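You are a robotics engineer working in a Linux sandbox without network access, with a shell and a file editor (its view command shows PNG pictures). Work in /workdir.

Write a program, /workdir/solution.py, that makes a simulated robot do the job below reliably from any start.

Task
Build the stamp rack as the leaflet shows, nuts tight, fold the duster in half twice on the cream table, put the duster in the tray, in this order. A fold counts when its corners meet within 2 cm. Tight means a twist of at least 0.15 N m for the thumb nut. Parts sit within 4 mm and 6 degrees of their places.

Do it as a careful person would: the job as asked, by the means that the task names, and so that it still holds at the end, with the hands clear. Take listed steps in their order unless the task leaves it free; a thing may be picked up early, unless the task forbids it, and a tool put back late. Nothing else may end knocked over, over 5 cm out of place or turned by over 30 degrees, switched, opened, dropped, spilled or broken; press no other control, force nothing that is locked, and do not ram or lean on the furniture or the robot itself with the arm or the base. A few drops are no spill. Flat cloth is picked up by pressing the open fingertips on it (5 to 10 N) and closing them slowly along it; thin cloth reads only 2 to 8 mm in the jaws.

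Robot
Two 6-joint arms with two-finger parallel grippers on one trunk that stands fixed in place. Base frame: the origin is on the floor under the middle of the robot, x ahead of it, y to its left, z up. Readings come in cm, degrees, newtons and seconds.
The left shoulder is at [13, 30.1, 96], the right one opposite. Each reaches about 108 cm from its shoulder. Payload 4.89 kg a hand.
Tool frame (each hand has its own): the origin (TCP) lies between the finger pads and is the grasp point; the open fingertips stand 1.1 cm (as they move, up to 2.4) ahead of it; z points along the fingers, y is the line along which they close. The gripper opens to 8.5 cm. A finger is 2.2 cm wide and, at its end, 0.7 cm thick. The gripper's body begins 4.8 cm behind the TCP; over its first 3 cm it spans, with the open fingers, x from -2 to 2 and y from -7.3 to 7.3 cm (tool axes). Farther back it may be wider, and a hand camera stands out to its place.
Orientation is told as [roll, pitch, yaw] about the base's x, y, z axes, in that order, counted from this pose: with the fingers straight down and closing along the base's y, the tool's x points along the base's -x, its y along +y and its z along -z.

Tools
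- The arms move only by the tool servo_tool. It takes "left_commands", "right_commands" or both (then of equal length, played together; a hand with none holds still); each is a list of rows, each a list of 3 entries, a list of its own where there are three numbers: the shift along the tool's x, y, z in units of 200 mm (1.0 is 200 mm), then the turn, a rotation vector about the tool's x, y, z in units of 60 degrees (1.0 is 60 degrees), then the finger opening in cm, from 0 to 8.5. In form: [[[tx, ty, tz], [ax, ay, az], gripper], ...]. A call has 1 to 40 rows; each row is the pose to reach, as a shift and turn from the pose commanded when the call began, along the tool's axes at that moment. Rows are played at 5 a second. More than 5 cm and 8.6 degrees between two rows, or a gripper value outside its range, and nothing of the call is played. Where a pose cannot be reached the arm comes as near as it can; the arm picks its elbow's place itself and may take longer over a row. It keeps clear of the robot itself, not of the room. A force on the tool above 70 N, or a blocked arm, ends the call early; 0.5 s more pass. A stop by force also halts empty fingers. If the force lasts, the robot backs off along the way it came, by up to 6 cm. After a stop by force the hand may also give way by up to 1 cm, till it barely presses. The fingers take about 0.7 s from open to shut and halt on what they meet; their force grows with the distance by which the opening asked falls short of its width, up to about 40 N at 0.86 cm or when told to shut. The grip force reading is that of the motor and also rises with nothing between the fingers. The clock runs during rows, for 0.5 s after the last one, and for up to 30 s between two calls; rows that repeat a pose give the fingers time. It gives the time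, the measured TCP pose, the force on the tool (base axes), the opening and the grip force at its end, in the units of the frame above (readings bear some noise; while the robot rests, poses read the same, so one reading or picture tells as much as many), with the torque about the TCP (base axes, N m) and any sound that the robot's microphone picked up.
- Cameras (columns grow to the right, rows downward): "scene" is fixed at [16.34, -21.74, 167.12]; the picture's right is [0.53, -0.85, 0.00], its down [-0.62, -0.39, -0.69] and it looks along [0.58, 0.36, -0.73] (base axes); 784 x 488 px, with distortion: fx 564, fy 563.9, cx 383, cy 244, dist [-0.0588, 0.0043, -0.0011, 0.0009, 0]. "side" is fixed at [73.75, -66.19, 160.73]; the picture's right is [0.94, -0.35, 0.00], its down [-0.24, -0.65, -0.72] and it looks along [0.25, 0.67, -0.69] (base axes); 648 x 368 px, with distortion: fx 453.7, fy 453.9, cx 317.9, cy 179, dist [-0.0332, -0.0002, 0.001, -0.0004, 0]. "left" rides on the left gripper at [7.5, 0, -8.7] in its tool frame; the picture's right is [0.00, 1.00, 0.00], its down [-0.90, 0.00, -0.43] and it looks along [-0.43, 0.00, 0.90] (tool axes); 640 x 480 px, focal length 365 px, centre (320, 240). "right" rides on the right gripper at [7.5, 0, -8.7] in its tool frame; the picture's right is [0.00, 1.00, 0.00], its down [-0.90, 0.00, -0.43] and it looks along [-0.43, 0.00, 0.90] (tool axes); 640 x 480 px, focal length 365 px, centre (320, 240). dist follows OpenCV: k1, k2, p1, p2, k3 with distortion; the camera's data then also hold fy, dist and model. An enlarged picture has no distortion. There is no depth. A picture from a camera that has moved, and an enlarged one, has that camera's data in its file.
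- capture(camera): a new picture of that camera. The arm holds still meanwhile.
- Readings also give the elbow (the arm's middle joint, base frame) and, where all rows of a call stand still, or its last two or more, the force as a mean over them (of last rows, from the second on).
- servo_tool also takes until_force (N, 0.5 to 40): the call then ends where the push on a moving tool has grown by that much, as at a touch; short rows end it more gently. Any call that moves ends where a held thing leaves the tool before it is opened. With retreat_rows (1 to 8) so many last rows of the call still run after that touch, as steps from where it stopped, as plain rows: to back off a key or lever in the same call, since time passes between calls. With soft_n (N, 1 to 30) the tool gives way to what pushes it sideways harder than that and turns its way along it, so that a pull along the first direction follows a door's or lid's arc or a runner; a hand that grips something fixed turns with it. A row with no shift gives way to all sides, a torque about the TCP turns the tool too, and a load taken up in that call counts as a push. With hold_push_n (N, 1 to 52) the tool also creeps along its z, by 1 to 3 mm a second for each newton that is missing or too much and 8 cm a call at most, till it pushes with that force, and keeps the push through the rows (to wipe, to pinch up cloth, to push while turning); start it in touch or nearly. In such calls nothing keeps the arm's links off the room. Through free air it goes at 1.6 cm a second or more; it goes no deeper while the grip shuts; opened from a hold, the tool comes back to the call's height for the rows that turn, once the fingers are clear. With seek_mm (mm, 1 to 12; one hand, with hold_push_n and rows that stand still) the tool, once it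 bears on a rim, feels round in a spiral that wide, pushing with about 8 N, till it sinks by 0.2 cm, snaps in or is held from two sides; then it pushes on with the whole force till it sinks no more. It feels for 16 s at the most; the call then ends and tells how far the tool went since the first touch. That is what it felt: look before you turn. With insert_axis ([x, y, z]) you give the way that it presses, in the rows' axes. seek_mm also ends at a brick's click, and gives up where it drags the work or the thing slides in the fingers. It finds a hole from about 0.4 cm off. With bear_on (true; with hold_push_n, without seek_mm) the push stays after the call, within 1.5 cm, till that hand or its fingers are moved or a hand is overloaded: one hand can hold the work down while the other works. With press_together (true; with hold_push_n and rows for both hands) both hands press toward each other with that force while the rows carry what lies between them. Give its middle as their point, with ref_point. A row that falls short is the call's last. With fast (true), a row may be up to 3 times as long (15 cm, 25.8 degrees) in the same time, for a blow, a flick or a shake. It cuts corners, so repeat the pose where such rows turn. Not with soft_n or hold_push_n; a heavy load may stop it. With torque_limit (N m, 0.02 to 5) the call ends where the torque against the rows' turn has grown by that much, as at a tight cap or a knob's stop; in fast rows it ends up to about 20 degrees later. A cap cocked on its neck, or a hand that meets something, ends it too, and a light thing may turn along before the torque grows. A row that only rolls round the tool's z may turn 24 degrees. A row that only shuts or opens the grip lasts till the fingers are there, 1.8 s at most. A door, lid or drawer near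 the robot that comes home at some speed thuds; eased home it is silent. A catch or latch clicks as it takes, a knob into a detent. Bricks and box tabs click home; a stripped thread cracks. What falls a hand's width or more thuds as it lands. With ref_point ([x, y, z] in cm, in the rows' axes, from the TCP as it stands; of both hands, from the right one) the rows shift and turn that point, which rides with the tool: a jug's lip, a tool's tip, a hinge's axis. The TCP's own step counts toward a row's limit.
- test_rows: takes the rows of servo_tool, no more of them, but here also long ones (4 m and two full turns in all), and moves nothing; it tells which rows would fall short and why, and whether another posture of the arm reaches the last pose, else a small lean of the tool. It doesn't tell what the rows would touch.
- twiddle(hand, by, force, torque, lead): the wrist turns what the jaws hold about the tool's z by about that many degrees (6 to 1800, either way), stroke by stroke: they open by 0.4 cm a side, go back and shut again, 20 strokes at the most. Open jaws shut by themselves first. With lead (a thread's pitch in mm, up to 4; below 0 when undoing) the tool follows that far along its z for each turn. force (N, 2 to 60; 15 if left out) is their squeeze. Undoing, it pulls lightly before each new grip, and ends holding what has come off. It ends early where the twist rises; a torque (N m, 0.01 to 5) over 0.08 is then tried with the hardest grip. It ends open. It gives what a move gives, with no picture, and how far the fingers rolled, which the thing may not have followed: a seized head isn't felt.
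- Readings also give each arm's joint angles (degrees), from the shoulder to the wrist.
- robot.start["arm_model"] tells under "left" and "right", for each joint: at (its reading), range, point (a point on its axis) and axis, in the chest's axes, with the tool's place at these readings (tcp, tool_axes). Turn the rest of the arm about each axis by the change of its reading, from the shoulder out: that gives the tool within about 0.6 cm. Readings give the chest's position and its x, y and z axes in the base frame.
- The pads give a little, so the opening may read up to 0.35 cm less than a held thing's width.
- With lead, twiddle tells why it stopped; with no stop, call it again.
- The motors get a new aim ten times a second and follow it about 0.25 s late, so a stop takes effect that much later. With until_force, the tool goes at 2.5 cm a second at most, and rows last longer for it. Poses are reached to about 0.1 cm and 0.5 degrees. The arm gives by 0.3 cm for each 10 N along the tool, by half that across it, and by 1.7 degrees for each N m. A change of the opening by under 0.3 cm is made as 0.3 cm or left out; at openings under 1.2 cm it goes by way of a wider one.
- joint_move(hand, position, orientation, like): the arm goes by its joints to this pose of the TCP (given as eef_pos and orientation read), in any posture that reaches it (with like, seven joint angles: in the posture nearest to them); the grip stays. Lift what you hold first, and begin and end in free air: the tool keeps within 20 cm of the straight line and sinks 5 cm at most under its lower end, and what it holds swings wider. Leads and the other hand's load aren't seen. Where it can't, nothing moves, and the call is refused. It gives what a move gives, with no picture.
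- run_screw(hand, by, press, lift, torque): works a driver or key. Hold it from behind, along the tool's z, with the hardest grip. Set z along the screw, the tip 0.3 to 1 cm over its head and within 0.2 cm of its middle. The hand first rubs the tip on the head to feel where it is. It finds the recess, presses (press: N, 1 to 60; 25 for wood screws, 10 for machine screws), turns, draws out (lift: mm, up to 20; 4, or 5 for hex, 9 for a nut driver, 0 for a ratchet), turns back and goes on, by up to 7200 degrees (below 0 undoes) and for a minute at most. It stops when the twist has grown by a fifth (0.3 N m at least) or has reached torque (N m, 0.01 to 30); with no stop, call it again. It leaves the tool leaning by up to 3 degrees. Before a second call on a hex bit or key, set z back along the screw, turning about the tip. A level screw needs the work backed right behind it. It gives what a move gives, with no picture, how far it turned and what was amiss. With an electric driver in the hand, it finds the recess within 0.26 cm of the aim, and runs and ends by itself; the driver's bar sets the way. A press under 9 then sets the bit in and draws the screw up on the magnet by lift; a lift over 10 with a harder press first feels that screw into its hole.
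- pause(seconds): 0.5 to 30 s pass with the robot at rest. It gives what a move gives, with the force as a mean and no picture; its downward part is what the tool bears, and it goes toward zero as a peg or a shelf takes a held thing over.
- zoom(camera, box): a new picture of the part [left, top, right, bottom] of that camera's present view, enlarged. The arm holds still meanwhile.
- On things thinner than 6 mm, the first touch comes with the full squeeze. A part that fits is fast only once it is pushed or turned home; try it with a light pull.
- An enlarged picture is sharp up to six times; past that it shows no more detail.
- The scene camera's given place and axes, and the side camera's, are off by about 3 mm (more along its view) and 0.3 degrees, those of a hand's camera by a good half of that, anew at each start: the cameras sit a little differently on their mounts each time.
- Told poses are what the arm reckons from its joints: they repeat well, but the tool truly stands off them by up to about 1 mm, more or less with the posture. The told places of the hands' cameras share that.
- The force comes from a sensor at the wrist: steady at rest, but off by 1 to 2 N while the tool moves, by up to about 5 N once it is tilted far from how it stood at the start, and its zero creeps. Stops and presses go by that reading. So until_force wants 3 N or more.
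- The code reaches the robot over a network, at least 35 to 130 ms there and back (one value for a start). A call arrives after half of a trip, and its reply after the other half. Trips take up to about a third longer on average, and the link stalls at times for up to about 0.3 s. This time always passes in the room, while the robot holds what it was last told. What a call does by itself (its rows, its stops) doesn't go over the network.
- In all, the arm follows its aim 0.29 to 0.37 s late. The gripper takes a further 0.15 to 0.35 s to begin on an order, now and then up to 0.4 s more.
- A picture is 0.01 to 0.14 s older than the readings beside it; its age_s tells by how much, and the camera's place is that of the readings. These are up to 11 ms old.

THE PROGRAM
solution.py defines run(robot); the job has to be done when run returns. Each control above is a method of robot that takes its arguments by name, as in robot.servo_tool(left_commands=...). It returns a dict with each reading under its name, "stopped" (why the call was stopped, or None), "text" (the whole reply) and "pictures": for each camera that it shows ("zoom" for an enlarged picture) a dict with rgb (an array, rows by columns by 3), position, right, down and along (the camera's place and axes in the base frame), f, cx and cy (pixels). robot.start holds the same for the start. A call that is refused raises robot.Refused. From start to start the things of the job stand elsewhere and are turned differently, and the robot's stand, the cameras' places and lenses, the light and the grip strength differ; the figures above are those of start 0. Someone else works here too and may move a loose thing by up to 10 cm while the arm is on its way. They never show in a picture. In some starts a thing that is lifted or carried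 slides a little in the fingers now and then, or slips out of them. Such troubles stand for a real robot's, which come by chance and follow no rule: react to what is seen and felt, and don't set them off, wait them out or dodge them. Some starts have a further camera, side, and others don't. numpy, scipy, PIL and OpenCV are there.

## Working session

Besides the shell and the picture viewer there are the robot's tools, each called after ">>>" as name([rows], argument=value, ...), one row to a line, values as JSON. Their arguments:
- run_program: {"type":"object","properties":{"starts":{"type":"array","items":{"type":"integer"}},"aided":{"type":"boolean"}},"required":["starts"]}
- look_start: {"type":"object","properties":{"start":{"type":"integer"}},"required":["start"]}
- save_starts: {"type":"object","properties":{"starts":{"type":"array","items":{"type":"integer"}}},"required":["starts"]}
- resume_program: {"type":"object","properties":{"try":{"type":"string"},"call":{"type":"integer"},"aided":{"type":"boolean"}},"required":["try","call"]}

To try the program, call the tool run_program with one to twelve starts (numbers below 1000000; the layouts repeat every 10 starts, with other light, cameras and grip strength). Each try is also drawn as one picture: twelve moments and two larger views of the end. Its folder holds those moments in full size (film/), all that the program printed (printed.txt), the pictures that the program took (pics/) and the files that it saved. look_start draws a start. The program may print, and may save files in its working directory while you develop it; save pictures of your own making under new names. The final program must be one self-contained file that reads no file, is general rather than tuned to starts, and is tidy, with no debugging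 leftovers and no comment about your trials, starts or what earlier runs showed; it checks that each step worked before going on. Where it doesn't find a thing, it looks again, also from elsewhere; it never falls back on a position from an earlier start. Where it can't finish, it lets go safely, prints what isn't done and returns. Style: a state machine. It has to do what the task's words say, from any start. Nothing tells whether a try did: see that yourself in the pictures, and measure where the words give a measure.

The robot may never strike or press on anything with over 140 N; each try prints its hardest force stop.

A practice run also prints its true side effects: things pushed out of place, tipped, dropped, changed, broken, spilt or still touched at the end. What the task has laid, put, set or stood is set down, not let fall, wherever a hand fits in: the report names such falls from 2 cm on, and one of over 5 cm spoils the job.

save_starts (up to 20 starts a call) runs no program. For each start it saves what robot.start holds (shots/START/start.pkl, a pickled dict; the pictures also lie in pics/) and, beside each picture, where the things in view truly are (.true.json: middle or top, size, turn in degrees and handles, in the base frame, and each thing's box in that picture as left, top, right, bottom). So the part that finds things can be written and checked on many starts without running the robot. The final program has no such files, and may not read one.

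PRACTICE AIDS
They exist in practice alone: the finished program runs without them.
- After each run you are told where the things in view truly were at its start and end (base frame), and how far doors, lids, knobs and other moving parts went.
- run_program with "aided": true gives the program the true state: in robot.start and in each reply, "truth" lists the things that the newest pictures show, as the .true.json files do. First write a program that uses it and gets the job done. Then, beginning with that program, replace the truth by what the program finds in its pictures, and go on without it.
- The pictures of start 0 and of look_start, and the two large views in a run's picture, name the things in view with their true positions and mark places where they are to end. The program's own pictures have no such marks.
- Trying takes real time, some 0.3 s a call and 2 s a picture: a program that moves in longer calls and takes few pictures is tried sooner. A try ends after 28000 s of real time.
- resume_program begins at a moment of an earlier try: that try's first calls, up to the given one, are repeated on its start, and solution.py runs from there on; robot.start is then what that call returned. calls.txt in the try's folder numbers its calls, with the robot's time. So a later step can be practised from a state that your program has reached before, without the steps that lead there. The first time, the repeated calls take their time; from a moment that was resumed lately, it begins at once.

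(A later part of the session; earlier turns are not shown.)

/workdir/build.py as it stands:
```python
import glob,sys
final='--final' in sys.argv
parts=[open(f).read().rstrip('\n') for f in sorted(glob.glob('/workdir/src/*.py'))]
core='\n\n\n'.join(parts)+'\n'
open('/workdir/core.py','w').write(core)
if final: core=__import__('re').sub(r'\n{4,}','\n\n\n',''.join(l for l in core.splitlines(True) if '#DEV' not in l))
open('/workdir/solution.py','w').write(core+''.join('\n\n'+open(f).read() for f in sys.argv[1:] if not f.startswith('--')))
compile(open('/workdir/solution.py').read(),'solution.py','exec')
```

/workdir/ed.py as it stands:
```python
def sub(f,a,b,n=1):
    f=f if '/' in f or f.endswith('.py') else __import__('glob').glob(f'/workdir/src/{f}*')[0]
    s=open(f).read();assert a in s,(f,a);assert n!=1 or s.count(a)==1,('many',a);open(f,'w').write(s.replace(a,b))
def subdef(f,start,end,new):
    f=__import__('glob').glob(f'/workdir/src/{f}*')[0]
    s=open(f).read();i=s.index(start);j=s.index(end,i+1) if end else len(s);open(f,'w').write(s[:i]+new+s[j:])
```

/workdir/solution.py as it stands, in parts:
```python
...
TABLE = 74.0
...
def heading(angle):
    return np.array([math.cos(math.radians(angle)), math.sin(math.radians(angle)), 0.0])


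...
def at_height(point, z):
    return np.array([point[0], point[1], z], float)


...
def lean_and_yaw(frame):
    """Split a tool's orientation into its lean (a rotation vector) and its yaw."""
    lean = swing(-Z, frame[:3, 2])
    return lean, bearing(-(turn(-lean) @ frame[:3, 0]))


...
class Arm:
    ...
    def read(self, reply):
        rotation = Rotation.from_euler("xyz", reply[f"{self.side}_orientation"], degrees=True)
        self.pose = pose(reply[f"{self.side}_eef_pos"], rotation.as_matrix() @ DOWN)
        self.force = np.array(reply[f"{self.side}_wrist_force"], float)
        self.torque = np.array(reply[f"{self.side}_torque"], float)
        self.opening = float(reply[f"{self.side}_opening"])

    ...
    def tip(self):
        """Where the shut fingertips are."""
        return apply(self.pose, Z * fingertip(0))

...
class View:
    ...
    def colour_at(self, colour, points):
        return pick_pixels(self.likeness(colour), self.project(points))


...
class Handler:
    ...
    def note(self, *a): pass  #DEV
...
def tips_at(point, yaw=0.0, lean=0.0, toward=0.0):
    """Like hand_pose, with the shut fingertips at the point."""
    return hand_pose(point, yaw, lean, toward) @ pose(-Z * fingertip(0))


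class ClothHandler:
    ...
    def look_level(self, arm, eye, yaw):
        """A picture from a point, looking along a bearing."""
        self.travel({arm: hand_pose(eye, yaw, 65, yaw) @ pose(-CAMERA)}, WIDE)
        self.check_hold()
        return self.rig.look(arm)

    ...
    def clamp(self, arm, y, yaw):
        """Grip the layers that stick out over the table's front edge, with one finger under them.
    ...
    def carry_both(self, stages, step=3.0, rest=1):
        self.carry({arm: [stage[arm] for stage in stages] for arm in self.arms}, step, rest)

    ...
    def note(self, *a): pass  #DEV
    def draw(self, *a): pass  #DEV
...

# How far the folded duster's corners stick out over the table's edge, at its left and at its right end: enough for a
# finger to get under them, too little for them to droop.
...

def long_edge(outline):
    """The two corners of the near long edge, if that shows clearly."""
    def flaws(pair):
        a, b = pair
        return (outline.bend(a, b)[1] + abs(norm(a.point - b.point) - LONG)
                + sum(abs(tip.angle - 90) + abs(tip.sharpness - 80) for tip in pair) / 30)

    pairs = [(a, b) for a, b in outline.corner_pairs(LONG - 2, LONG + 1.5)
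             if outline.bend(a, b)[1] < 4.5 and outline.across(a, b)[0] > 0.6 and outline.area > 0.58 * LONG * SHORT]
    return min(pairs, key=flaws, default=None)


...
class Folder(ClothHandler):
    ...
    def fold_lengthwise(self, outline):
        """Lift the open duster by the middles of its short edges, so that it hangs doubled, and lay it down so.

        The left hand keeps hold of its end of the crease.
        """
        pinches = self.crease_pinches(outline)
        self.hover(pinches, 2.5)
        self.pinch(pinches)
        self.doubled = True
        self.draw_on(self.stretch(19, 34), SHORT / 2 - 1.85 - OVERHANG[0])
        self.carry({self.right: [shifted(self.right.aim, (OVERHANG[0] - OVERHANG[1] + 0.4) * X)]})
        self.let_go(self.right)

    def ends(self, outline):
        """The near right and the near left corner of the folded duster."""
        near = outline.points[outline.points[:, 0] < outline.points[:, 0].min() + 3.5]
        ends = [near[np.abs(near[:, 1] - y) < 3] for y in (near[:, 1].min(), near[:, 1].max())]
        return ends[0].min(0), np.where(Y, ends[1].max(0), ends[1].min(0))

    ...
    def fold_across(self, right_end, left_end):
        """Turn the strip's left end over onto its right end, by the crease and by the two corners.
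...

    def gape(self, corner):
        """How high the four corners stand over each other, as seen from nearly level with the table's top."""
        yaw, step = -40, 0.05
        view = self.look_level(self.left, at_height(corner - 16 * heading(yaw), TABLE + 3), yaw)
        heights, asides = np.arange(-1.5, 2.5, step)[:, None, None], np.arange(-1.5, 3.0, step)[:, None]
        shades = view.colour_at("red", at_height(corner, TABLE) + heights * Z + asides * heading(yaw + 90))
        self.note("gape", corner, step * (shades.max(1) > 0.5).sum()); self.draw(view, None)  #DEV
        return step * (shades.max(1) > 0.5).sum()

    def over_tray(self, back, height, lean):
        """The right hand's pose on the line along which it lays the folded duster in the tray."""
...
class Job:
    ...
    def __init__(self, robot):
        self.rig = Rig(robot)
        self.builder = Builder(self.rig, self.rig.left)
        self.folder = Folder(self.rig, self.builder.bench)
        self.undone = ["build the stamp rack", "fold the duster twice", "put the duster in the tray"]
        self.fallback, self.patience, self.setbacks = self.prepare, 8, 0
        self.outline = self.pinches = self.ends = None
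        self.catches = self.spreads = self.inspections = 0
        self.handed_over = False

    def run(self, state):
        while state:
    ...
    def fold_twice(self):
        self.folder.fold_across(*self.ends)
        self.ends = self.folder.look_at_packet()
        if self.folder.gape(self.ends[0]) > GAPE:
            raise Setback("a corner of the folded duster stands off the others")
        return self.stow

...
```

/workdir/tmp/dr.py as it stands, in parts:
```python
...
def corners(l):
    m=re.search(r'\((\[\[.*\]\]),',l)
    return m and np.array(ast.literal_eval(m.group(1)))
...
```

```bash
cd /workdir && cat src/80_cloth.py && cat dev_g.py dev_c.py dev_t.py && cat tmp/dr.py
```

```text
# ---------------------------------------------------------------- handling cloth

LONG, SHORT = 35.4, 24.3
# The opening with which the fingers begin a pinch, and the most that they read when shut on nothing.
GATHER, EMPTY = 5.0, 0.06


class Pinch(namedtuple("Pinch", "mark offset inward spins")):
    """Where and how to pinch up cloth.

    mark: a tip of the outline; offset: from there to the middle between the open fingertips; inward: the direction
    toward the rest of the cloth; spins: the yaws that the hand may take, counted from that direction.
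    """

    @property
    def point(self):
        return self.mark + self.offset

    @property
    def scoops(self):
        """Whether the outer finger pushes the cloth's edge up against the inner one, which stays where it is."""
        return self.spins == ACROSS

    def drift(self, closing):
        """How the hand moves while the fingers close by so much."""
        return self.inward * closing / 2 * self.scoops


def thickness(layers):
    """The least that the jaws read on so many layers of the duster."""
    return 0.085 + 0.065 * layers


def tip_pinch(tip, inset=3.2):
    return Pinch(tip.point, inset * tip.inward, tip.inward, (0, 180))


def corner_pinch(tip):
    return Pinch(tip.point, 0.5 * tip.inward, tip.inward, ACROSS)


def tips_at(point, yaw=0.0, lean=0.0, toward=0.0):
    """Like hand_pose, with the shut fingertips at the point."""
    return hand_pose(point, yaw, lean, toward) @ pose(-Z * fingertip(0))


class ClothHandler:
    """Finds, grips, shakes and lays down the duster with both hands."""

    def __init__(self, rig, bench):
        self.rig, self.bench = rig, bench
        self.left, self.right = self.arms = rig.left, rig.right
        self.tray = Part("tray", "blue")
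        self.front = None
        # For each hand that holds the duster, its yaw while the duster hangs between the two.
        self.holding = {}

    @property
    def lane(self):
        """The right and left end of the free stretch of table between the tray and the board."""
        left = self.bench.board.cloud[:, 1].min()
        return max(left - 46, -999 if self.tray.pose is None else self.tray.cloud[:, 1].max()), left

    @property
    def span(self):
        """The distance between the fingertips of the two hands."""
        return norm(self.left.tip - self.right.tip)

    def side(self, arm):
        return 1 if arm is self.left else -1

    def other(self, arm):
        return self.right if arm is self.left else self.left

    def travel(self, goals, opening):
        """Take empty hands to their poses, over the rack's height; an idle hand gets out of the way."""
        ways, rightmost = {}, min([self.lane[0], *(goal[1, 3] - 15 for goal in goals.values())])
        for arm in filter(lambda arm: arm not in self.holding, self.arms):
            y = self.lane[1] + 8 if arm is self.left else rightmost - 20
            goal = goals.get(arm, hand_pose((self.front - 1, y, TABLE + 24)))
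            height = max(min(arm.aim[2, 3], goal[2, 3]), TABLE + 18)
            ends = [shifted(end, Z * max(height - end[2, 3], 0)) for end in (arm.aim, goal)]
            far = norm((goal[:3, 3] - arm.aim[:3, 3])[:2]) > 6
            ways[arm] = [arm.drawn_in(frame) for frame in (ends if far else [arm.aim, goal]) + [goal]]
        self.rig.follow(self.rig.together(ways, 4.5, opening, rest=1))

    def carry(self, ways, step=3.0, rest=1):
        """Take the hands through their poses and check that they still hold the duster."""
        try:
            self.rig.follow(self.rig.together(ways, step, rest=rest))
        finally:
            self.note("carry", *[f"{arm.side} {arm.opening} {arm.force}" for arm in self.holding], "")  #DEV
            self.check_hold()

    def check_hold(self):
        held = {arm: yaw for arm, yaw in self.holding.items() if arm.opening > EMPTY}
        if len(held) < len(self.holding):
            self.holding = held
            raise Setback("the duster is not in the fingers")

    def check_layers(self, arm, count):
        if arm.opening < thickness(count):
            raise Setback("not all of the duster's corners are in the fingers")

    def outline(self, view, z=TABLE + 0.2):
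        rack = [part for part in self.bench.known() if part.colour in ("walnut", "red")]
        try:  #DEV
            outline = None; outline = Outline(view, "red", z, rack)  #DEV
        finally:  #DEV
            self.draw(view, outline)  #DEV
        return Outline(view, "red", z, rack)

    def look_down(self, arm, x, y, height):
        """A picture from above a place, which is so far beyond the table's front edge."""
        self.travel({arm: hand_pose((self.front + x, y, TABLE + height))}, WIDE)
        return self.rig.look(arm)

    def look_level(self, arm, eye, yaw):
        """A picture from a point, looking along a bearing."""
        self.travel({arm: hand_pose(eye, yaw, 65, yaw) @ pose(-CAMERA)}, WIDE)
        self.check_hold()
        return self.rig.look(arm)

    def find_front(self):
        """Measure where the table's front edge is."""
        self.front, y = self.bench.limits[0][0], np.mean(self.lane)
        self.front = table_edge(self.look_down(self.left, 6, y, 30), (self.front, y))
        self.note("front", self.front)  #DEV

    def find_tray(self):
        """Look for the tray to the right of the lane, from several places if need be."""
        for y in self.bench.board.middle[1] - np.array([70, 84, 56]):
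            with suppress(Setback):
                return self.update_tray(self.look_down(self.right, 16, y, 44), level((self.front + 20, y, TABLE)), 0.4)
        raise Setback("the tray is nowhere to be found")

    def update_tray(self, view, guess, share):
        """Find the tray in a view that shows at least some share of it. Returns how far it is from the guess."""
        frame, shown = find_square(view, "blue", TRAY_SIDE, shifted(guess, TRAY_RIM * Z), 20)
        self.note("tray", frame[:3, 3], bearing(frame[:3, 0]), shown); self.draw(view, None)  #DEV
        if shown < share:
            raise Setback("the tray is not in sight")
        self.tray.pose = shifted(frame, -TRAY_RIM * Z)
        self.bench.fixtures = [self.tray]
        return norm(apply(self.tray.pose, self.tray.shape.hull) - apply(guess, self.tray.shape.hull)).max()

    def pinch_pose(self, arm, pinch):
        """The cost and the pose of the hand that makes a pinch most easily, or None."""
        pressing = [pinch.inward] if pinch.scoops else [cross(Z, pinch.inward), cross(pinch.inward, Z)]
        if min(pinch.point[0] + GATHER / 2 * finger[0] for finger in pressing) < self.front + 0.5:
            return None
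        planner, space, options, inward = Planner(self.bench, arm), Space(self.bench), [], bearing(pinch.inward)
        for spin, slant in itertools.product(pinch.spins, (0, 12, -12, 24, -24, 36, -36)):
            frame = hand_pose(pinch.point, inward + spin, 1.3 * pinch.scoops, inward) @ pose(0, turn(Y * slant))
            frame = frame @ pose((0.75 * np.sign(slant), 0, -fingertip(GATHER)))
            way = [shifted(frame, by) for by in (0.6 * Z, 0.6 * Z + pinch.drift(GATHER), 7 * Z)]
            strains = [planner.strain(at) for at in way]
            if None not in strains and all(space.admits_hand(arm, at, GATHER, 0.5) for at in way):
                options.append((max(strains) + abs(slant) / 2, frame))
        return min(options, key=lambda option: option[0], default=None)

    def can_make(self, pinches):
        return bool(pinches) and all(self.pinch_pose(arm, pinch) for arm, pinch in pinches.items())

    def pinch_poses(self, pinches):
        if not self.can_make(pinches):
            raise Setback("the hand cannot get at the duster there")
        return {arm: self.pinch_pose(arm, pinch)[1] for arm, pinch in pinches.items()}

    def pinch(self, pinches):
        """Press the open fingertips on the cloth and close them slowly along it."""
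        frames = self.pinch_poses(pinches)
        self.carry({arm: [shifted(frame, 1.5 * Z)] for arm, frame in frames.items()}, 2.5, 0)
        self.rig.play(self.rig.together({arm: [shifted(frame, -0.2 * Z)] for arm, frame in frames.items()}, 0.45),
                      until_force=6)
        self.note("touch", *[f"{arm.side} {arm.force} {arm.torque} {arm.position - frames[arm][:3, 3]} {lean_and_yaw(arm.pose)[0]}" for arm in pinches])  #DEV
        for _ in range(4):
            tracks = {}
            for arm, pinch in pinches.items():
                first = min(arm.opening, GATHER)
                gaps = [first] * 5 + list(np.linspace(first, 1.3 * (first > 1.3), 10)) + [0.0] * 6
                tracks[arm] = [(shifted(arm.aim, pinch.drift(first - gap))
                                @ pose(Z * (fingertip(first) - fingertip(gap))), order)
                               for gap, order in zip(gaps, gaps[1:] + [0.0])]
            if not self.rig.play(tracks, hold_push_n=8):
                break
        self.note("pinched", *[f"{arm.side} {arm.opening} {arm.force} {arm.position} {norm(lean_and_yaw(arm.aim)[0]):.0f}" for arm in pinches])  #DEV
        for arm, pinch in pinches.items():
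            spin = wrap(lean_and_yaw(arm.aim)[1] - bearing(pinch.inward))
            self.holding[arm] = spin if pinch.scoops else spin - 90 * self.side(arm)
        self.carry({arm: [shifted(arm.aim, 2.0 * Z + 0.6 * pinch.inward)] for arm, pinch in pinches.items()}, 1.0)

    def hover(self, pinches, within):
        """Go over the pinches. Returns them as set right by a look from close by."""
        height = max(7.0, *(norm(pinch.offset) - 3 for pinch in pinches.values()))
        self.travel({arm: shifted(frame, height * Z) for arm, frame in self.pinch_poses(pinches).items()}, GATHER)
        return {arm: pinch._replace(mark=self.outline(self.rig.look(arm)).tip_near(pinch.mark, within).point)
                for arm, pinch in pinches.items()}

    def clamp(self, arm, y, yaw):
        """Grip the layers that stick out over the table's front edge, with one finger under them.

        The hand points as nearly straight ahead as the arm's length allows. Returns that bearing.
        """
        for toward in range(0, 40, 5):
            shut = tips_at((self.front - 0.2 - toward / 55, y, TABLE + 0.1), yaw + toward, 55, toward)
            if arm.reaches(shut, 1.5):
                break
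        ahead, gaps = heading(toward), (7, 6, 5, 4, 3, 2, 1.2, 0, 0, 0)
        frames = [shifted(shut @ pose(Z * (fingertip(0) - fingertip(gap))), gap * (0.25 * ahead + 0.12 * Z))
                  for gap in gaps]
        self.rig.move(arm, [shifted(shut, (-10, -14, 8))], 4.5, gaps[0])
        self.carry({arm: [shifted(frames[0], -7 * ahead - 0.5 * Z), frames[0]]})
        self.draw(self.rig.look(arm), None)  #DEV
        self.rig.play({arm: zip(frames, gaps[1:] + (0,))})
        self.rig.set_grip(arm, 0.0)
        self.note("clamped", toward, arm.opening, arm.force); self.draw(self.rig.look(arm), None)  #DEV
        self.holding[arm] = yaw
        return toward

    def catch(self, arm, bite):
        """Grip the duster that hangs from the other hand, so far above its lowest tip. Returns whether that worked."""
        top = self.other(arm).tip
        tip, views = at_height(top, TABLE + 37), []
        toward = arm.outward(tip) + 8 * self.side(arm)
        for yaw in (toward, toward - 15, toward + 15):
            eye = at_height(tip - 24 * heading(yaw), max(tip[2] - 2, TABLE + 14))
            views.append(self.look_level(arm, eye, yaw))
            self.draw(views[-1], None)  #DEV
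            tip = lowest_point(views[1:] or views, "red", tip)
        way = [hand_pose(tip + bite * Z - back * heading(toward), toward, 80, toward) for back in (9.0, 1.1 - bite / 3)]
        free = all(arm.reaches(frame) and Space(self.bench).admits_hand(arm, frame, WIDE, 0.5) for frame in way)
        if not free or norm((tip - top)[:2]) > 12.5:
            return False
        self.carry({arm: way}, 2.5, 2)
        self.rig.set_grip(arm, 0.0)
        self.note("caught", arm.opening, self.span)  #DEV
        if arm.opening <= EMPTY:
            self.rig.move(arm, way[:1], grip=WIDE)
            return False
        self.holding[arm] = -90 * self.side(arm)
        return True

    def let_go(self, *arms):
        """Open these hands, or all that hold the duster, and draw them back."""
        arms = arms or list(self.holding)
        self.holding = {arm: yaw for arm, yaw in self.holding.items() if arm not in arms}
        self.watch(arms)  #DEV
        self.rig.play({arm: [(arm.aim, gap) for gap in (1.3, 1.5, 2.9, 4.4, 5.8, 5.8)] for arm in arms})
        self.watch(arms)  #DEV
        self.carry({arm: [arm.drawn_in(arm.aim @ pose(-6 * Z))] for arm in arms}, 2.0, 0)

    def slip_off(self, arm, opening, *shifts):
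        """Open a hand a little and draw it off the cloth's edge."""
        del self.holding[arm]
        self.rig.set_grip(arm, opening)
        self.carry({arm: [arm.drawn_in(shifted(arm.aim, shift)) for shift in shifts]}, 1.5, 0)

    def reaching(self, arm, point, yaw=None, spare=1.0, least=0):
        """The pose with the shut fingertips at a point, leant outward as little as the arm's length allows."""
        yaw = self.holding[arm] if yaw is None else yaw
        for lean, twist in itertools.product(range(least, 80, 5), (0, 15, -15)):
            frame = tips_at(point, yaw + twist, lean, arm.outward(point))
            if arm.reaches(frame, spare):
                break
        return frame

    def shake(self, arm):
        """Swing a hand to and fro, so that folds fall out of what hangs from it."""
        shifts = (7, 7, -7, -7) * 3 + (0,) * 4
        self.rig.play({arm: [(shifted(arm.aim, shift * Y), 0.0) for shift in shifts]}, fast=True)

    def abreast(self, x, height, span, skew=0.0, lean=0):
        """The poses of both hands side by side over the lane, so far beyond the table's front edge.

        The right hand is ahead by the skew; the lean keeps the left gripper's body back from the rack.
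        """
        middle = np.array([self.front + x, min(np.mean(self.lane), self.lane[1] - span / 2 - 3), TABLE + height])
        return {self.left: self.reaching(self.left, middle + span / 2 * Y, least=lean),
                self.right: self.reaching(self.right, middle - span / 2 * Y + skew * X)}

    def carry_both(self, stages, step=3.0, rest=1):
        self.carry({arm: [stage[arm] for stage in stages] for arm in self.arms}, step, rest)

    def stretch(self, height, widest):
        """Lift the duster between both hands and draw it just taut. Returns the hands' distance."""
        raised = {arm: arm.drawn_in(shifted(arm.aim, Z * max(TABLE + 10 - arm.tip[2], 0))) for arm in self.arms}
        self.carry_both([raised, self.abreast(15, height, max(self.span - 2.5, 21))], 4.0)
        apart = {arm: [frame] for arm, frame in self.abreast(15, height, widest).items()}
        self.rig.play(self.rig.together(apart, 0.25), until_force=4)
        self.check_hold()
        pull = max(self.right.force[1] - self.left.force[1], 0) / 2
        span = self.span - min(pull / 6, 1.5)
        self.note("taut", self.span, pull, span)  #DEV
        self.carry_both([self.abreast(15, height, span - 0.6)], rest=0)
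        return span

    def draw_on(self, span, farthest, skew=0.0):
        """Draw what hangs between the hands over the table's front edge, which wipes it smooth, and lay it down.

        The hands go so many cm beyond the edge, or as far as the rack and the tray leave room for them.
        """
        space, ends = Space(self.bench), [farthest, *np.arange(farthest - 0.5, 15, -0.5)]
        for last, low, lean in itertools.product(ends, (1.2, 2.8), (0, 10, 20)):
            if all(space.admits_hand(arm, shifted(frame, up * Z), GATHER + 0.8, 0.7) for up in (0, 3, 6)
                   for arm, frame in self.abreast(last, low, span, skew, lean).items()):
                break
        else:
            raise Setback("there is no room to lay the duster down")
        self.note("last", last, low, lean)  #DEV
        way = (-11, self.left.tip[2] - TABLE - 1), (-11, 13), (-5.5, 7)
        self.carry_both([self.abreast(x, height, span) for x, height in way], 3.5, 0)
        self.carry_both([self.abreast(x, height, span, skew, lean) for x, height in ((last - 5, 4), (last, low))], 2.0)

    def step_aside(self, arm):
        """Take an empty hand away from the other one; before the table's edge it passes low, under the other arm."""
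        back, rise = arm.aim @ pose(-6 * Z), 14
        if back[0, 3] < self.front - 3:
            back[2, 3], rise = TABLE + 5, 0
        aside = shifted(back, (0, (25 - rise / 2) * self.side(arm), rise))
        self.rig.glide(arm, [arm.drawn_in(back), arm.drawn_in(aside)])

    def set_down(self):
        """Lift whatever the hands hold, lay it on the lane well clear of the table's edge, and let go."""
        if len(self.holding) > 1:
            self.let_go(self.right)
        for arm in (self.right, self.left):
            if arm not in self.holding and self.span < 30:
                self.step_aside(arm)
        self.travel({}, WIDE)
        for arm in list(self.holding):
            way = [(self.front + x, np.mean(self.lane), TABLE + z) for x, z in ((14, 44), (16, 20), (24, 3))]
            raised = at_height(arm.tip, max(arm.tip[2], TABLE + 12))
            self.carry({arm: [self.reaching(arm, point) for point in [raised, *way]]})
            self.let_go()

    def note(self, *a): pass  #DEV
    def draw(self, *a): pass  #DEV
    def probe(self, *a): pass  #DEV
    def watch(self, *a): pass  #DEV
def _watch(F,arms):
    if len(arms)<2: return
    for a in arms:
        F.draw(F.rig.look(a),None)
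    t=TD()
    if t: c=np.array(t['own_corners']);say('rel',*[(c[norm(c-a.tip).argmin()]-at_height(a.tip,74)).round(1) for a in F.arms])
ClothHandler.watch=_watch
def main(robot):
    SPY.wall=1500
    J=setup(robot);b=J.builder;B=b.bench;ch=b.site()@inverse(B.base.pose)
    for p in B.known():
        if p is not B.board: p.pose=ch@p.pose
    J.leave_rack();J.run(J.measure_table)
def TD():
    return next((t for t in SPY.truth or [] if t['name']=='duster'),None)
def _draw(self,view,o):
    t=TD();SPY.log.append(dict(label='cloth',call=SPY.calls,views=[_pack(view)],outline=None if o is None else o.points[::2],tips=[] if o is None else [tuple(x) for x in o.tips],truth=t))
    say(f'#{len(SPY.log)-1}','-' if o is None else f'area {o.area:.0f} {o.length:.1f}x{o.width:.1f}',t and (t['own_corners'],t['lies_open']))
ClothHandler.draw=_draw;ClothHandler.note=lambda self,*a: say(*a)
ClothHandler.snap=lambda F,size: snap(F,np.mean([a.position for a in F.holding],0)-Z*size/5,size)
def setup(robot):
    J=Job(robot);rig=J.rig;b=J.builder
    J.prepare()
    b.travel(hand_pose((68,56,TABLE+30)),WIDE);v=rig.look(rig.left);b.bench.search(b.bench.board,[v]);m=b.bench.board.middle
    b.travel(hand_pose(at_height(m,TABLE+30)+(4,-13,0)),WIDE);v=rig.look(rig.left);b.bench.search(b.bench.base,[v])
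    n=0
    for t in list(SPY.truth):
        if t['name'] in('round stamp','thumb nut','stamp knob') and t['centre'][1]<m[1]-12.5:
            c=np.array(t['centre']);z=max(t['foot_top_z'][1]-1.3,74.3)+2.3;up=hand_pose(at_height(c,95),90 if c[1]>m[1]-16 else 0);dn=shifted(up,Z*(z-95));far=hand_pose((m[0]-8+4*n,m[1]+24,95));n+=1
            rig.glide(rig.left,[up,dn],grip=5.,rest=2);rig.set_grip(rig.left,0);rig.glide(rig.left,[up,far,shifted(far,Z*(z+1-95))],4.9);rig.set_grip(rig.left,5.);rig.glide(rig.left,[far],4.9)
    for i in (1,2,3,4,5,9,10,11):
        p=b.candidates(PLACES[i])[0];p.pose=b.target(PLACES[i]);p.fitted=True
    say('STATE',b.bench.board.pose[:3,3].tolist(),b.bench.base.pose[:3,3].tolist(),b.bench.base.yaw)
    return J
def scene(F):
    p=F.rig.robot.capture(camera='scene')['pictures']['scene'];t=TD()
    SPY.log.append(dict(label='scene',jpg=cv2.imencode('.jpg',p['rgb'][...,::-1])[1].tobytes(),cam={k:v for k,v in p.items() if k!='rgb'},truth=t));say(f'#{len(SPY.log)-1} scene',t and t['own_corners'])
def resumed(robot,board,base,yaw,tray,tyaw):
    J=Job(robot);b=J.builder;B=b.bench
    B.board.pose=level((*board,TABLE),0);B.base.pose=level((*base,TABLE),yaw)
    for i in (1,2,3,4,5,9,10,11):
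        p=b.candidates(PLACES[i])[0];p.pose=b.target(PLACES[i]);p.fitted=True
    F=J.folder;F.tray.pose=level((*tray,TABLE),tyaw);B.fixtures=[F.tray];F.front=58.5 if board[0]<77 else 63.5;J.leave_rack();J.fallback=J.set_duster_down
    for a in F.arms:
        if a.opening<1.5: a.grip=0.;F.holding[a]=lean_and_yaw(a.aim)[1]
    return J
_CAM={}
def snap(F,centre,size=50,cam='scene'):
    r=F.rig.robot
    if cam not in _CAM: _CAM[cam]=r.capture(camera=cam)['pictures'][cam]
    c=_CAM[cam];P=np.array([c['right'],c['down'],c['along']])@(np.array(centre)-c['position']);u=P[:2]/P[2]*c['f']+(c['cx'],c['cy']);h=size/2*c['f']/P[2]
    H,W=c['rgb'].shape[:2];u=np.clip(u,h,(W-h,H-h))
    p=r.zoom(camera=cam,box=[int(v) for v in (*(u-h),*(u+h))])['pictures']['zoom'];t=TD()
    SPY.log.append(dict(label='snap',jpg=cv2.imencode('.jpg',p['rgb'][...,::-1])[1].tobytes(),cam={k:v for k,v in p.items() if k!='rgb'},truth=t));say(f'#{len(SPY.log)-1} snap',t and (t['own_corners'],t['centre']))

def gaps():
    if not TD(): return ''
    c=np.array(TD()['own_corners']);return np.sort([norm(a-b) for a,b in itertools.combinations(c,2)]).round(1)
def rep(l,o): print(l,f'{o.area:.0f} {o.length:.1f}x{o.width:.1f}',gaps())
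HANGS=[]
def _probe(F):
    if not SPY.r.start.get('truth'): return
    a=next(iter(F.holding));F.rig.robot.capture(camera='scene');t=TD()
    HANGS.append(t and np.sort(norm(np.array(t['own_corners'])-a.tip)).round().astype(int).tolist());say('hang',a.side,HANGS[-1])
    if t: c=np.array(t['own_corners']);say('inhand',apply(inverse(a.pose),c[norm(c-a.tip).argmin()])-Z*fingertip(0))
ClothHandler.probe=_probe
def cz(): return np.array(TD()['own_corners']).round(1).tolist()
def near(F,arm,p,h=16):
    F.travel({arm:hand_pose(at_height(p,TABLE+h))},WIDE);return F.outline(F.rig.look(arm))
def r92(robot): return resumed(robot,(74.5,54.92),(95.04,41.56),-0.39,(77.4,-13.88),-51.47)
Folder.report=lambda s,l,o:rep(l,o);Job.trace=lambda s,n:say('==',n)
def main(robot):
    SPY.wall=500
    J=resumed(robot,(74.5,60),(91.04,51.81),-3.2,(79.4,-9.4),3);F=J.folder;arm=F.right
    F.carry({F.left:[shifted(F.left.aim,0.7*X)]},0.5)
    e=F.look_at_strip();print(cz())
    cb=F.carry_both
    def two(st,*a):
        if len(st)==5: cb(st[:3],1.5,0);F.draw(F.rig.look(F.right),None);F.draw(F.rig.look(F.left),None);st=st[3:]
        cb(st,*a)
    F.carry_both=two
    F.fold_across(*e)
    e=F.look_at_packet();print('gape',F.gape(e[0]),cz())
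    F.put_in_tray(e[0]);F.look_in_tray()
import glob,re,ast,numpy as np,sys
rows=[]
def corners(l):
    m=re.search(r'\((\[\[.*\]\]),',l)
    return m and np.array(ast.literal_eval(m.group(1)))
for f in sorted(glob.glob('runs/0[4-9]*/log.txt')):
    if int(f[5:8])<int(sys.argv[1]): continue
    L=open(f).read().splitlines()
    fr=[float(l.split()[-1]) for l in L if re.search(r'\] front ',l)]
    if not fr: continue
    front=58.5 if fr[0]<61 else 63.5
    for i,l in enumerate(L):
        if '>> strip' in l:
            c=corners(L[i-1])
            if c is None: continue
            j=max(k for k in range(i) if '== fold_once' in L[k])
            v=max(k for k in range(j) if '>> view' in L[k] or '>> smoothed' in L[k]); o=corners(L[v-1])
            v0=max(k for k in range(j) if '>> view' in L[k]); o0=corners(L[v0-1])
            lift=max(k for k in range(i) if '== lift_duster' in L[k]); n=sum('== spread' in x for x in L[lift:i])
            ix=np.argsort(-o[:,1]);lf=ix[:2][np.argsort(o[ix[:2],0])];rt=ix[2:][np.argsort(o[ix[2:],0])]
            rest=L[i+1:i+45];nx=[k for k,x in enumerate(rest) if 'inspect_duster' in x];rest=rest[:nx[0]] if nx else rest
            cl=[x for x in rest if 'clamped' in x];pk=[x for x in rest if '>> packet' in x];tr=[x for x in rest if '>> tray' in x]
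            g=lambda x: float(re.findall(r'[\d.]+',x[0].split('[')[-1])[-1]) if x else np.nan
            if not cl: continue
            s=f"{f[5:8]}_{f[14:17]} n{n} {'S' if v!=v0 else '-'} | FL z {o0[lf[1],2]-74:3.1f}>{o[lf[1],2]-74:3.1f} len {np.linalg.norm(o[lf[0]]-o[lf[1]]):4.1f} NLz {o[lf[0],2]-74:3.1f} FR z {o0[rt[1],2]-74:3.1f}>{o[rt[1],2]-74:3.1f} |"+' '.join(f"({front-c[k,0]:4.1f},{c[k,2]-74:4.1f})" for k in (*lf,*rt))+f" | {cl[0].split()[4]} {g(pk)} {g(tr)}"
            rows.append((c[lf[1],2],s))
rows.sort()
for r in rows: print(r[1])
```

```bash
cd /workdir && export PYTHONPATH=$PYTHONPATH:/workdir && python3 tmp/dr.py 50; ls runs | tail -12
```

```text
064_203 n1 S | FL z 1.9>1.7 len 23.8 NLz 0.8 FR z 0.1>0.1 |( 2.1, 0.1) ( 0.7,-1.5) ( 1.2, 0.3) ( 0.6, 0.1) | 0.28 3.3 2.2
050_177 n1 - | FL z 1.5>1.5 len 19.3 NLz 0.1 FR z 0.9>0.9 |( 1.9,-0.1) ( 0.5,-1.4) ( 0.7, 0.0) ( 0.1, 0.1) | 0.35 2.7 1.9
050_174 n1 S | FL z 2.6>2.6 len 23.2 NLz 0.4 FR z 1.2>0.9 |( 2.0,-0.2) ( 0.9,-1.2) ( 1.2, 1.1) ( 0.7, 0.0) | 0.63 1.5 1.5
050_176 n1 S | FL z 1.2>0.9 len 24.3 NLz 0.1 FR z 0.1>0.1 |( 1.9,-0.4) ( 1.2,-1.2) ( 1.0, 0.1) ( 0.8, 0.0) | 0.29 3.8 1.9
050_180 n1 S | FL z 2.1>0.7 len 24.4 NLz 0.6 FR z 0.1>0.1 |( 1.8,-0.3) ( 1.2,-1.0) ( 0.9, 0.4) ( 1.0, 0.0) | 0.29 1.7 1.4
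064_194 n1 S | FL z 2.1>2.1 len 22.7 NLz 0.2 FR z 1.6>0.8 |( 1.9, 0.1) ( 0.8,-1.0) ( 1.1, 0.6) ( 0.7, 0.0) | 0.80 1.4 1.4
050_172 n1 S | FL z 0.4>0.3 len 24.5 NLz 0.6 FR z 0.5>0.4 |( 2.1, 0.1) ( 1.1,-0.7) ( 1.5, 0.4) ( 0.9, 0.1) | 0.28 0.8 0.9
050_180 n1 S | FL z 0.3>0.1 len 24.6 NLz 0.6 FR z 1.0>0.6 |( 2.1, 0.4) ( 1.5,-0.7) ( 1.1, 0.7) ( 0.9, 0.1) | 0.29 0.9 0.8
064_195 n1 S | FL z 0.3>0.2 len 24.4 NLz 0.1 FR z 0.4>0.3 |( 1.8,-0.6) ( 1.4,-0.7) ( 1.4, 0.3) ( 0.6, 0.2) | 0.27 1.1 0.6
064_196 n1 S | FL z 2.1>1.6 len 23.6 NLz 0.5 FR z 0.1>0.1 |( 1.8,-0.1) ( 1.0,-0.7) ( 0.9, 0.4) ( 0.8, 0.1) | 0.53 1.5 1.5
064_199 n1 S | FL z 2.1>1.5 len 24.1 NLz 0.1 FR z 0.1>0.1 |( 1.8,-0.2) ( 1.0,-0.7) ( 1.1, 0.5) ( 0.5, 0.1) | 0.28 1.3 1.1
050_172 n1 - | FL z 4.2>4.2 len 21.2 NLz 0.9 FR z 1.9>1.9 |( 2.0, 0.5) ( 1.2,-0.5) ( 1.3, 1.1) ( 0.6, 0.9) | 0.40 1.9 1.1
050_178 n1 S | FL z 0.4>0.4 len 24.3 NLz 0.1 FR z 0.1>0.1 |( 2.0,-0.6) ( 1.4,-0.5) ( 1.1, 0.1) ( 0.2, 0.1) | 0.30 2.1 1.5
050_181 n1 S | FL z 0.3>0.3 len 24.7 NLz 0.1 FR z 1.4>0.9 |( 1.8,-0.5) ( 1.3,-0.5) ( 1.2, 0.2) ( 0.8, 0.0) | 0.29 1.1 0.9
064_197 n1 S | FL z 0.2>0.3 len 24.4 NLz 0.1 FR z 1.4>0.5 |( 1.9,-0.3) ( 1.2,-0.5) ( 0.7, 1.8) ( 0.2, 0.1) | 0.29 1.3 1.2
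064_198 n1 S | FL z 0.6>0.4 len 24.2 NLz 0.1 FR z 0.1>0.1 |( 1.8,-0.5) ( 1.4,-0.5) ( 1.3, 0.1) ( 0.6, 0.1) | 0.30 1.4 0.9
050_173 n1 S | FL z 0.5>0.4 len 24.1 NLz 0.1 FR z 0.1>0.1 |( 1.8,-0.6) ( 1.3,-0.4) ( 1.1, 0.0) ( 0.7, 0.0) | 0.36 1.6 1.0
050_174 n1 S | FL z 0.5>0.5 len 24.4 NLz 0.6 FR z 1.5>1.0 |( 1.7,-0.1) ( 1.2,-0.4) ( 1.2, 0.1) ( 0.6, 0.0) | 0.23 1.6 1.8
050_181 n1 S | FL z 0.2>0.2 len 23.6 NLz 0.1 FR z 1.5>1.2 |( 1.8, 0.0) ( 1.1,-0.4) ( 1.0, 1.2) ( 0.4, 0.0) | 0.47 1.3 nan
064_201 n1 S | FL z 0.3>0.2 len 24.6 NLz 0.1 FR z 1.5>0.9 |( 1.8,-0.4) ( 1.2,-0.4) ( 1.1, 0.1) ( 0.3, 0.1) | 0.26 1.2 0.7
050_175 n1 - | FL z 2.1>2.1 len 19.2 NLz 0.1 FR z 2.0>2.0 |( 1.8,-0.3) ( 1.3,-0.3) ( 1.2, 0.8) ( 0.1, 0.6) | 0.25 1.2 0.8
050_179 n1 S | FL z 0.1>0.1 len 24.4 NLz 0.1 FR z 0.1>0.1 |( 1.2,-0.2) ( 1.2,-0.3) ( 1.2, 0.4) ( 0.4, 0.2) | 0.24 2.0 nan
050_177 n2 S | FL z 0.1>0.1 len 24.4 NLz 0.6 FR z 0.1>0.1 |( 1.9, 0.5) ( 1.4,-0.1) ( 0.9, 1.0) ( 0.5, 0.2) | 0.53 1.4 1.5
050_178 n1 - | FL z 1.2>1.2 len 19.1 NLz 0.1 FR z 0.8>0.8 |( 2.1, 0.1) ( 0.6,-0.1) ( 0.0, 0.6) (-1.1, 0.1) | 0.22 1.7 8.1
064_200 n1 - | FL z 1.4>1.4 len 16.4 NLz 0.2 FR z 1.1>1.1 |( 1.9,-0.6) ( 1.1,-0.1) ( 1.4, 1.1) ( 0.6,-0.3) | 0.92 nan nan
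050_176 n1 S | FL z 0.3>0.2 len 24.0 NLz 0.1 FR z 1.0>0.9 |( 2.0, 0.4) ( 1.5, 0.1) ( 1.3, 0.5) ( 0.9,-0.4) | 0.29 1.6 0.8
050_179 n1 S | FL z 0.2>0.1 len 22.8 NLz 0.2 FR z 1.1>1.1 |( 1.6, 0.3) ( 0.7, 0.1) ( 0.8, 1.3) ( 0.8,-0.2) | 0.27 1.7 0.9
064_200 n2 - | FL z 3.0>3.0 len 18.9 NLz 1.2 FR z 0.5>0.5 |( 1.7, 1.2) ( 1.0, 0.1) ( 0.9, 0.4) ( 0.2, 0.3) | 0.27 1.1 1.2
064_202 n1 - | FL z 1.4>1.4 len 18.6 NLz 0.2 FR z 3.0>3.0 |( 1.9, 0.1) ( 1.4, 0.2) ( 0.8, 1.5) ( 0.5, 0.2) | 0.27 0.9 1.0
064_start198
064_start199
064_start200
064_start201
064_start202
064_start203
065_start177
066_start177
067_start177
068_start177
069_start177
070_start177
```

```bash
cd /workdir && export PYTHONPATH=$PYTHONPATH:/workdir && cat tmp/gp.py && cat ed.py && sed -n 205,240p tmp/src064/85_fold.py
```

```text
from dev import *
import re
ims=[]
for f in sorted(sum([glob.glob(f'runs/{a}*/log.txt') for a in sys.argv[1:]],[])):
    T=open(f).read().splitlines();L=load(f.split('/')[1])
    for i,l in enumerate(T):
        m=re.search(r'\] gape \[(.*)\] (.*)',l)
        if not m: continue
        corner=np.array(m.group(1).split(),float);e=L[int(re.search(r'#(\d+)',T[i+1]).group(1))];v=unpack(e['views'][0]);c=np.array(e['truth']['own_corners'])
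        gap=max(norm(a-b) for a,b in itertools.combinations(c,2))
        h,a=np.arange(3.5,-2,-.025)[:,None,None],np.arange(7,-2.6,-.025)[:,None]
        P=at_height(corner,TABLE)+h*Z+a*heading(50)
        im=np.ascontiguousarray(pick_pixels(v.rgb,v.project(P))[...,::-1]);sh=(v.colour_at('red',P)>.5).astype(np.uint8)
        cv2.drawContours(im,cv2.findContours(sh,cv2.RETR_LIST,cv2.CHAIN_APPROX_NONE)[0],-1,(255,255,0),1)
        for q in c:
            d=q-v.eye;p=v.eye+d*((corner-v.eye)@heading(-40))/(d@heading(-40));cv2.circle(im,(int((7-(p-corner)@heading(50))*40),int((77.5-p[2])*40)),2,(0,255,0),-1)
        cv2.putText(im,f"{f[5:8]}_{f[14:17]} gap {gap:.1f} dz {np.ptp(c[:,2]):.1f} gape {m.group(2)}",(2,12),0,.45,(255,0,0));ims.append(im)
        print(f[5:17],f'{gap:.1f} dz {np.ptp(c[:,2]):.1f}',m.group(2),(c-at_height(corner,74)).round(1).tolist())
cv2.imwrite('tmp/a.png',vs([hs(ims[i:i+4]) for i in range(0,len(ims),4)]))
cv2.imwrite('tmp/b.png',v.rgb[::-1,::-1,::-1])
def sub(f,a,b,n=1):
    f=f if '/' in f or f.endswith('.py') else __import__('glob').glob(f'/workdir/src/{f}*')[0]
    s=open(f).read();assert a in s,(f,a);assert n!=1 or s.count(a)==1,('many',a);open(f,'w').write(s.replace(a,b))
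def subdef(f,start,end,new):
    f=__import__('glob').glob(f'/workdir/src/{f}*')[0]
    s=open(f).read();i=s.index(start);j=s.index(end,i+1) if end else len(s);open(f,'w').write(s[:i]+new+s[j:])

    def look_at_strip(self):
        outline = self.outline(self.look_down(self.right, 6, self.left.tip[1] - 27, 32))
        self.report("strip", outline)  #DEV
        self.note("ends", np.array(self.ends(outline))[:, 0] - self.front, np.diff(np.array(self.ends(outline))[:, 1]))  #DEV
        check_size(outline, LONG, (1.2, 0.75), 0.957)
        return self.ends(outline)

    def fold_across(self, right_end, left_end):
        """Turn the strip's left end over onto its right end, by the crease and by the two corners."""
        left, right = self.arms
        toward = self.clamp(right, left_end[1] - 1.6, 90)
        starts = {arm: at_height(arm.tip, TABLE + 1.5) for arm in self.arms}
        shifts = {arm: right_end - left_end + (ahead, 2 * (left_end[1] - arm.tip[1]) + 0.4, 0.3)
                  for arm, ahead in ((left, -0.35), (right, 0.15))}
        yaw, stages = lean_and_yaw(left.aim)[1], []
        for share, height, lean, angle in ((0.03, 3, 0, 15), (0.15, 6, 10, 55), (0.37, 8, 20, 110),
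                                           (0.6, 7, 20, 150), (0.85, 3, 20, 175), (1, 0, 20, 180)):
            points = {arm: starts[arm] + share * shifts[arm] + height * Z for arm in self.arms}
            ahead = toward * (1 - angle / 90)
            stages.append({left: tips_at(points[left], yaw + angle, -lean),
                           right: tips_at(points[right], ahead + 90 - angle, 55, ahead)})
        self.carry_both(stages[:-1], 1.5, 1)
        self.check_layers(right, 2)
        self.carry_both(stages[-1:], 1.5, 2)
        self.draw(self.rig.look(left), None)  #DEV
        self.slip_off(right, 1.7, (-4, 0, 0), (-8, 0, 3), (-8, -18, 5))
        self.slip_off(left, 2.0, (3, 0, 0.3), (4, 0, 6))

    def look_at_packet(self):
        outline = self.outline(self.look_down(self.left, 8, self.left.tip[1] + 7, 18), TABLE + 0.5)
        self.report("packet", outline)  #DEV
        check_size(outline, LONG / 2, (0.6, 1.15), 0.975)
        return self.ends(outline)

    def over_tray(self, back, height, lean):
```

```bash
cd /workdir && export PYTHONPATH=$PYTHONPATH:/workdir && cp -r src tmp/src070 && python3 - <<'E'
from ed import *
subdef('85',"# How far the folded duster's corners stick out","def long_edge",'''# How far the folded duster's corners stick out over the table's edge: enough for a finger to get under them, too
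# little for them to droop.
OVERHANG = 1.2
# The most that the stack of corners may measure from top to bottom, cloth included, if they meet within 2 cm.
GAPE = 2.2


''')
sub('85',"SHORT / 2 - 1.85 - OVERHANG[0])","SHORT / 2 - 1.85 - OVERHANG)")
sub('85',"(OVERHANG[0] - OVERHANG[1] + 0.4) * X","0.3 * X")
subdef('85',"    def fold_across","        self.carry_both(stages[:-1]",'''    def fold_across(self, right_end, left_end):
        """Turn the strip's left end over onto its right end, by the crease and by the two corners."""
        left, right = self.arms
        toward = self.clamp(right, left_end[1] - 1.6, 90)
        starts = {arm: at_height(arm.tip, TABLE + 1.5) for arm in self.arms}
        shifts = {arm: right_end - left_end + (ahead, 2 * (left_end[1] - arm.tip[1]) + 0.3, 0.3)
                  for arm, ahead in ((left, -0.25), (right, 0.25))}
        yaw, stages = lean_and_yaw(left.aim)[1], []
        for share, height, lean, angle in ((0.03, 3, 0, 15), (0.15, 6, 10, 55), (0.37, 8, 20, 110),
                                           (0.6, 7, 20, 150), (0.85, 3, 20, 175), (1, 0, 20, 180)):
            points = {arm: starts[arm] + share * shifts[arm] + height * Z for arm in self.arms}
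            ahead = toward * (1 - angle / 90)
            stages.append({left: tips_at(points[left], yaw + angle, -lean),
                           right: tips_at(points[right], ahead + 90 - angle, 55, ahead)})
''')
subdef('85',"    def gape","    def over_tray",'''    def gape(self, corner):
        """The height of the stack of corners, as seen from nearly level with the table's top."""
        yaw, heights, asides = -40, np.arange(-1.5, 2.8, 0.05), np.arange(-1.5, 3.0, 0.05)
        view = self.look_level(self.left, at_height(corner - 16 * heading(yaw), TABLE + 3), yaw)
        grid = at_height(corner, TABLE) + heights[:, None, None] * Z + asides[:, None] * heading(yaw + 90)
        filled = heights[(view.colour_at("red", grid) > 0.5).sum(1) > 2]
        self.note("gape", corner, np.ptp([0, *filled])); self.draw(view, None)  #DEV
        return np.ptp([0, *filled])

''')
sub('90',"""        if self.folder.gape(self.ends[0]) > GAPE:
""","""        if self.folder.gape(self.ends[0]) > GAPE and self.refolds < 3:
            self.refolds += 1
""")
sub('90',"self.catches = self.spreads = self.inspections = 0\n        self.handed_over = False\n\n    def run","self.catches = self.spreads = self.inspections = self.refolds = 0\n        self.handed_over = False\n\n    def run")
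E
cat dev_f.py; python3 build.py dev_log.py dev_c.py dev_g.py; python3 -m pyflakes solution.py 2>&1 | head
```

```text
def main(robot):
    SPY.wall=4500
    _run(robot)
python3.13: No module named pyflakes
```

```bash
cd /workdir && python3 build.py dev_log.py dev_c.py dev_f.py && python3 -c "import ast;ast.parse(open('solution.py').read())" && tail -12 solution.py
```

```text
    if t: c=np.array(t['own_corners']);say('inhand',apply(inverse(a.pose),c[norm(c-a.tip).argmin()])-Z*fingertip(0))
ClothHandler.probe=_probe
def cz(): return np.array(TD()['own_corners']).round(1).tolist()
def near(F,arm,p,h=16):
    F.travel({arm:hand_pose(at_height(p,TABLE+h))},WIDE);return F.outline(F.rig.look(arm))
def r92(robot): return resumed(robot,(74.5,54.92),(95.04,41.56),-0.39,(77.4,-13.88),-51.47)
Folder.report=lambda s,l,o:rep(l,o);Job.trace=lambda s,n:say('==',n)


def main(robot):
    SPY.wall=4500
    _run(robot)
```

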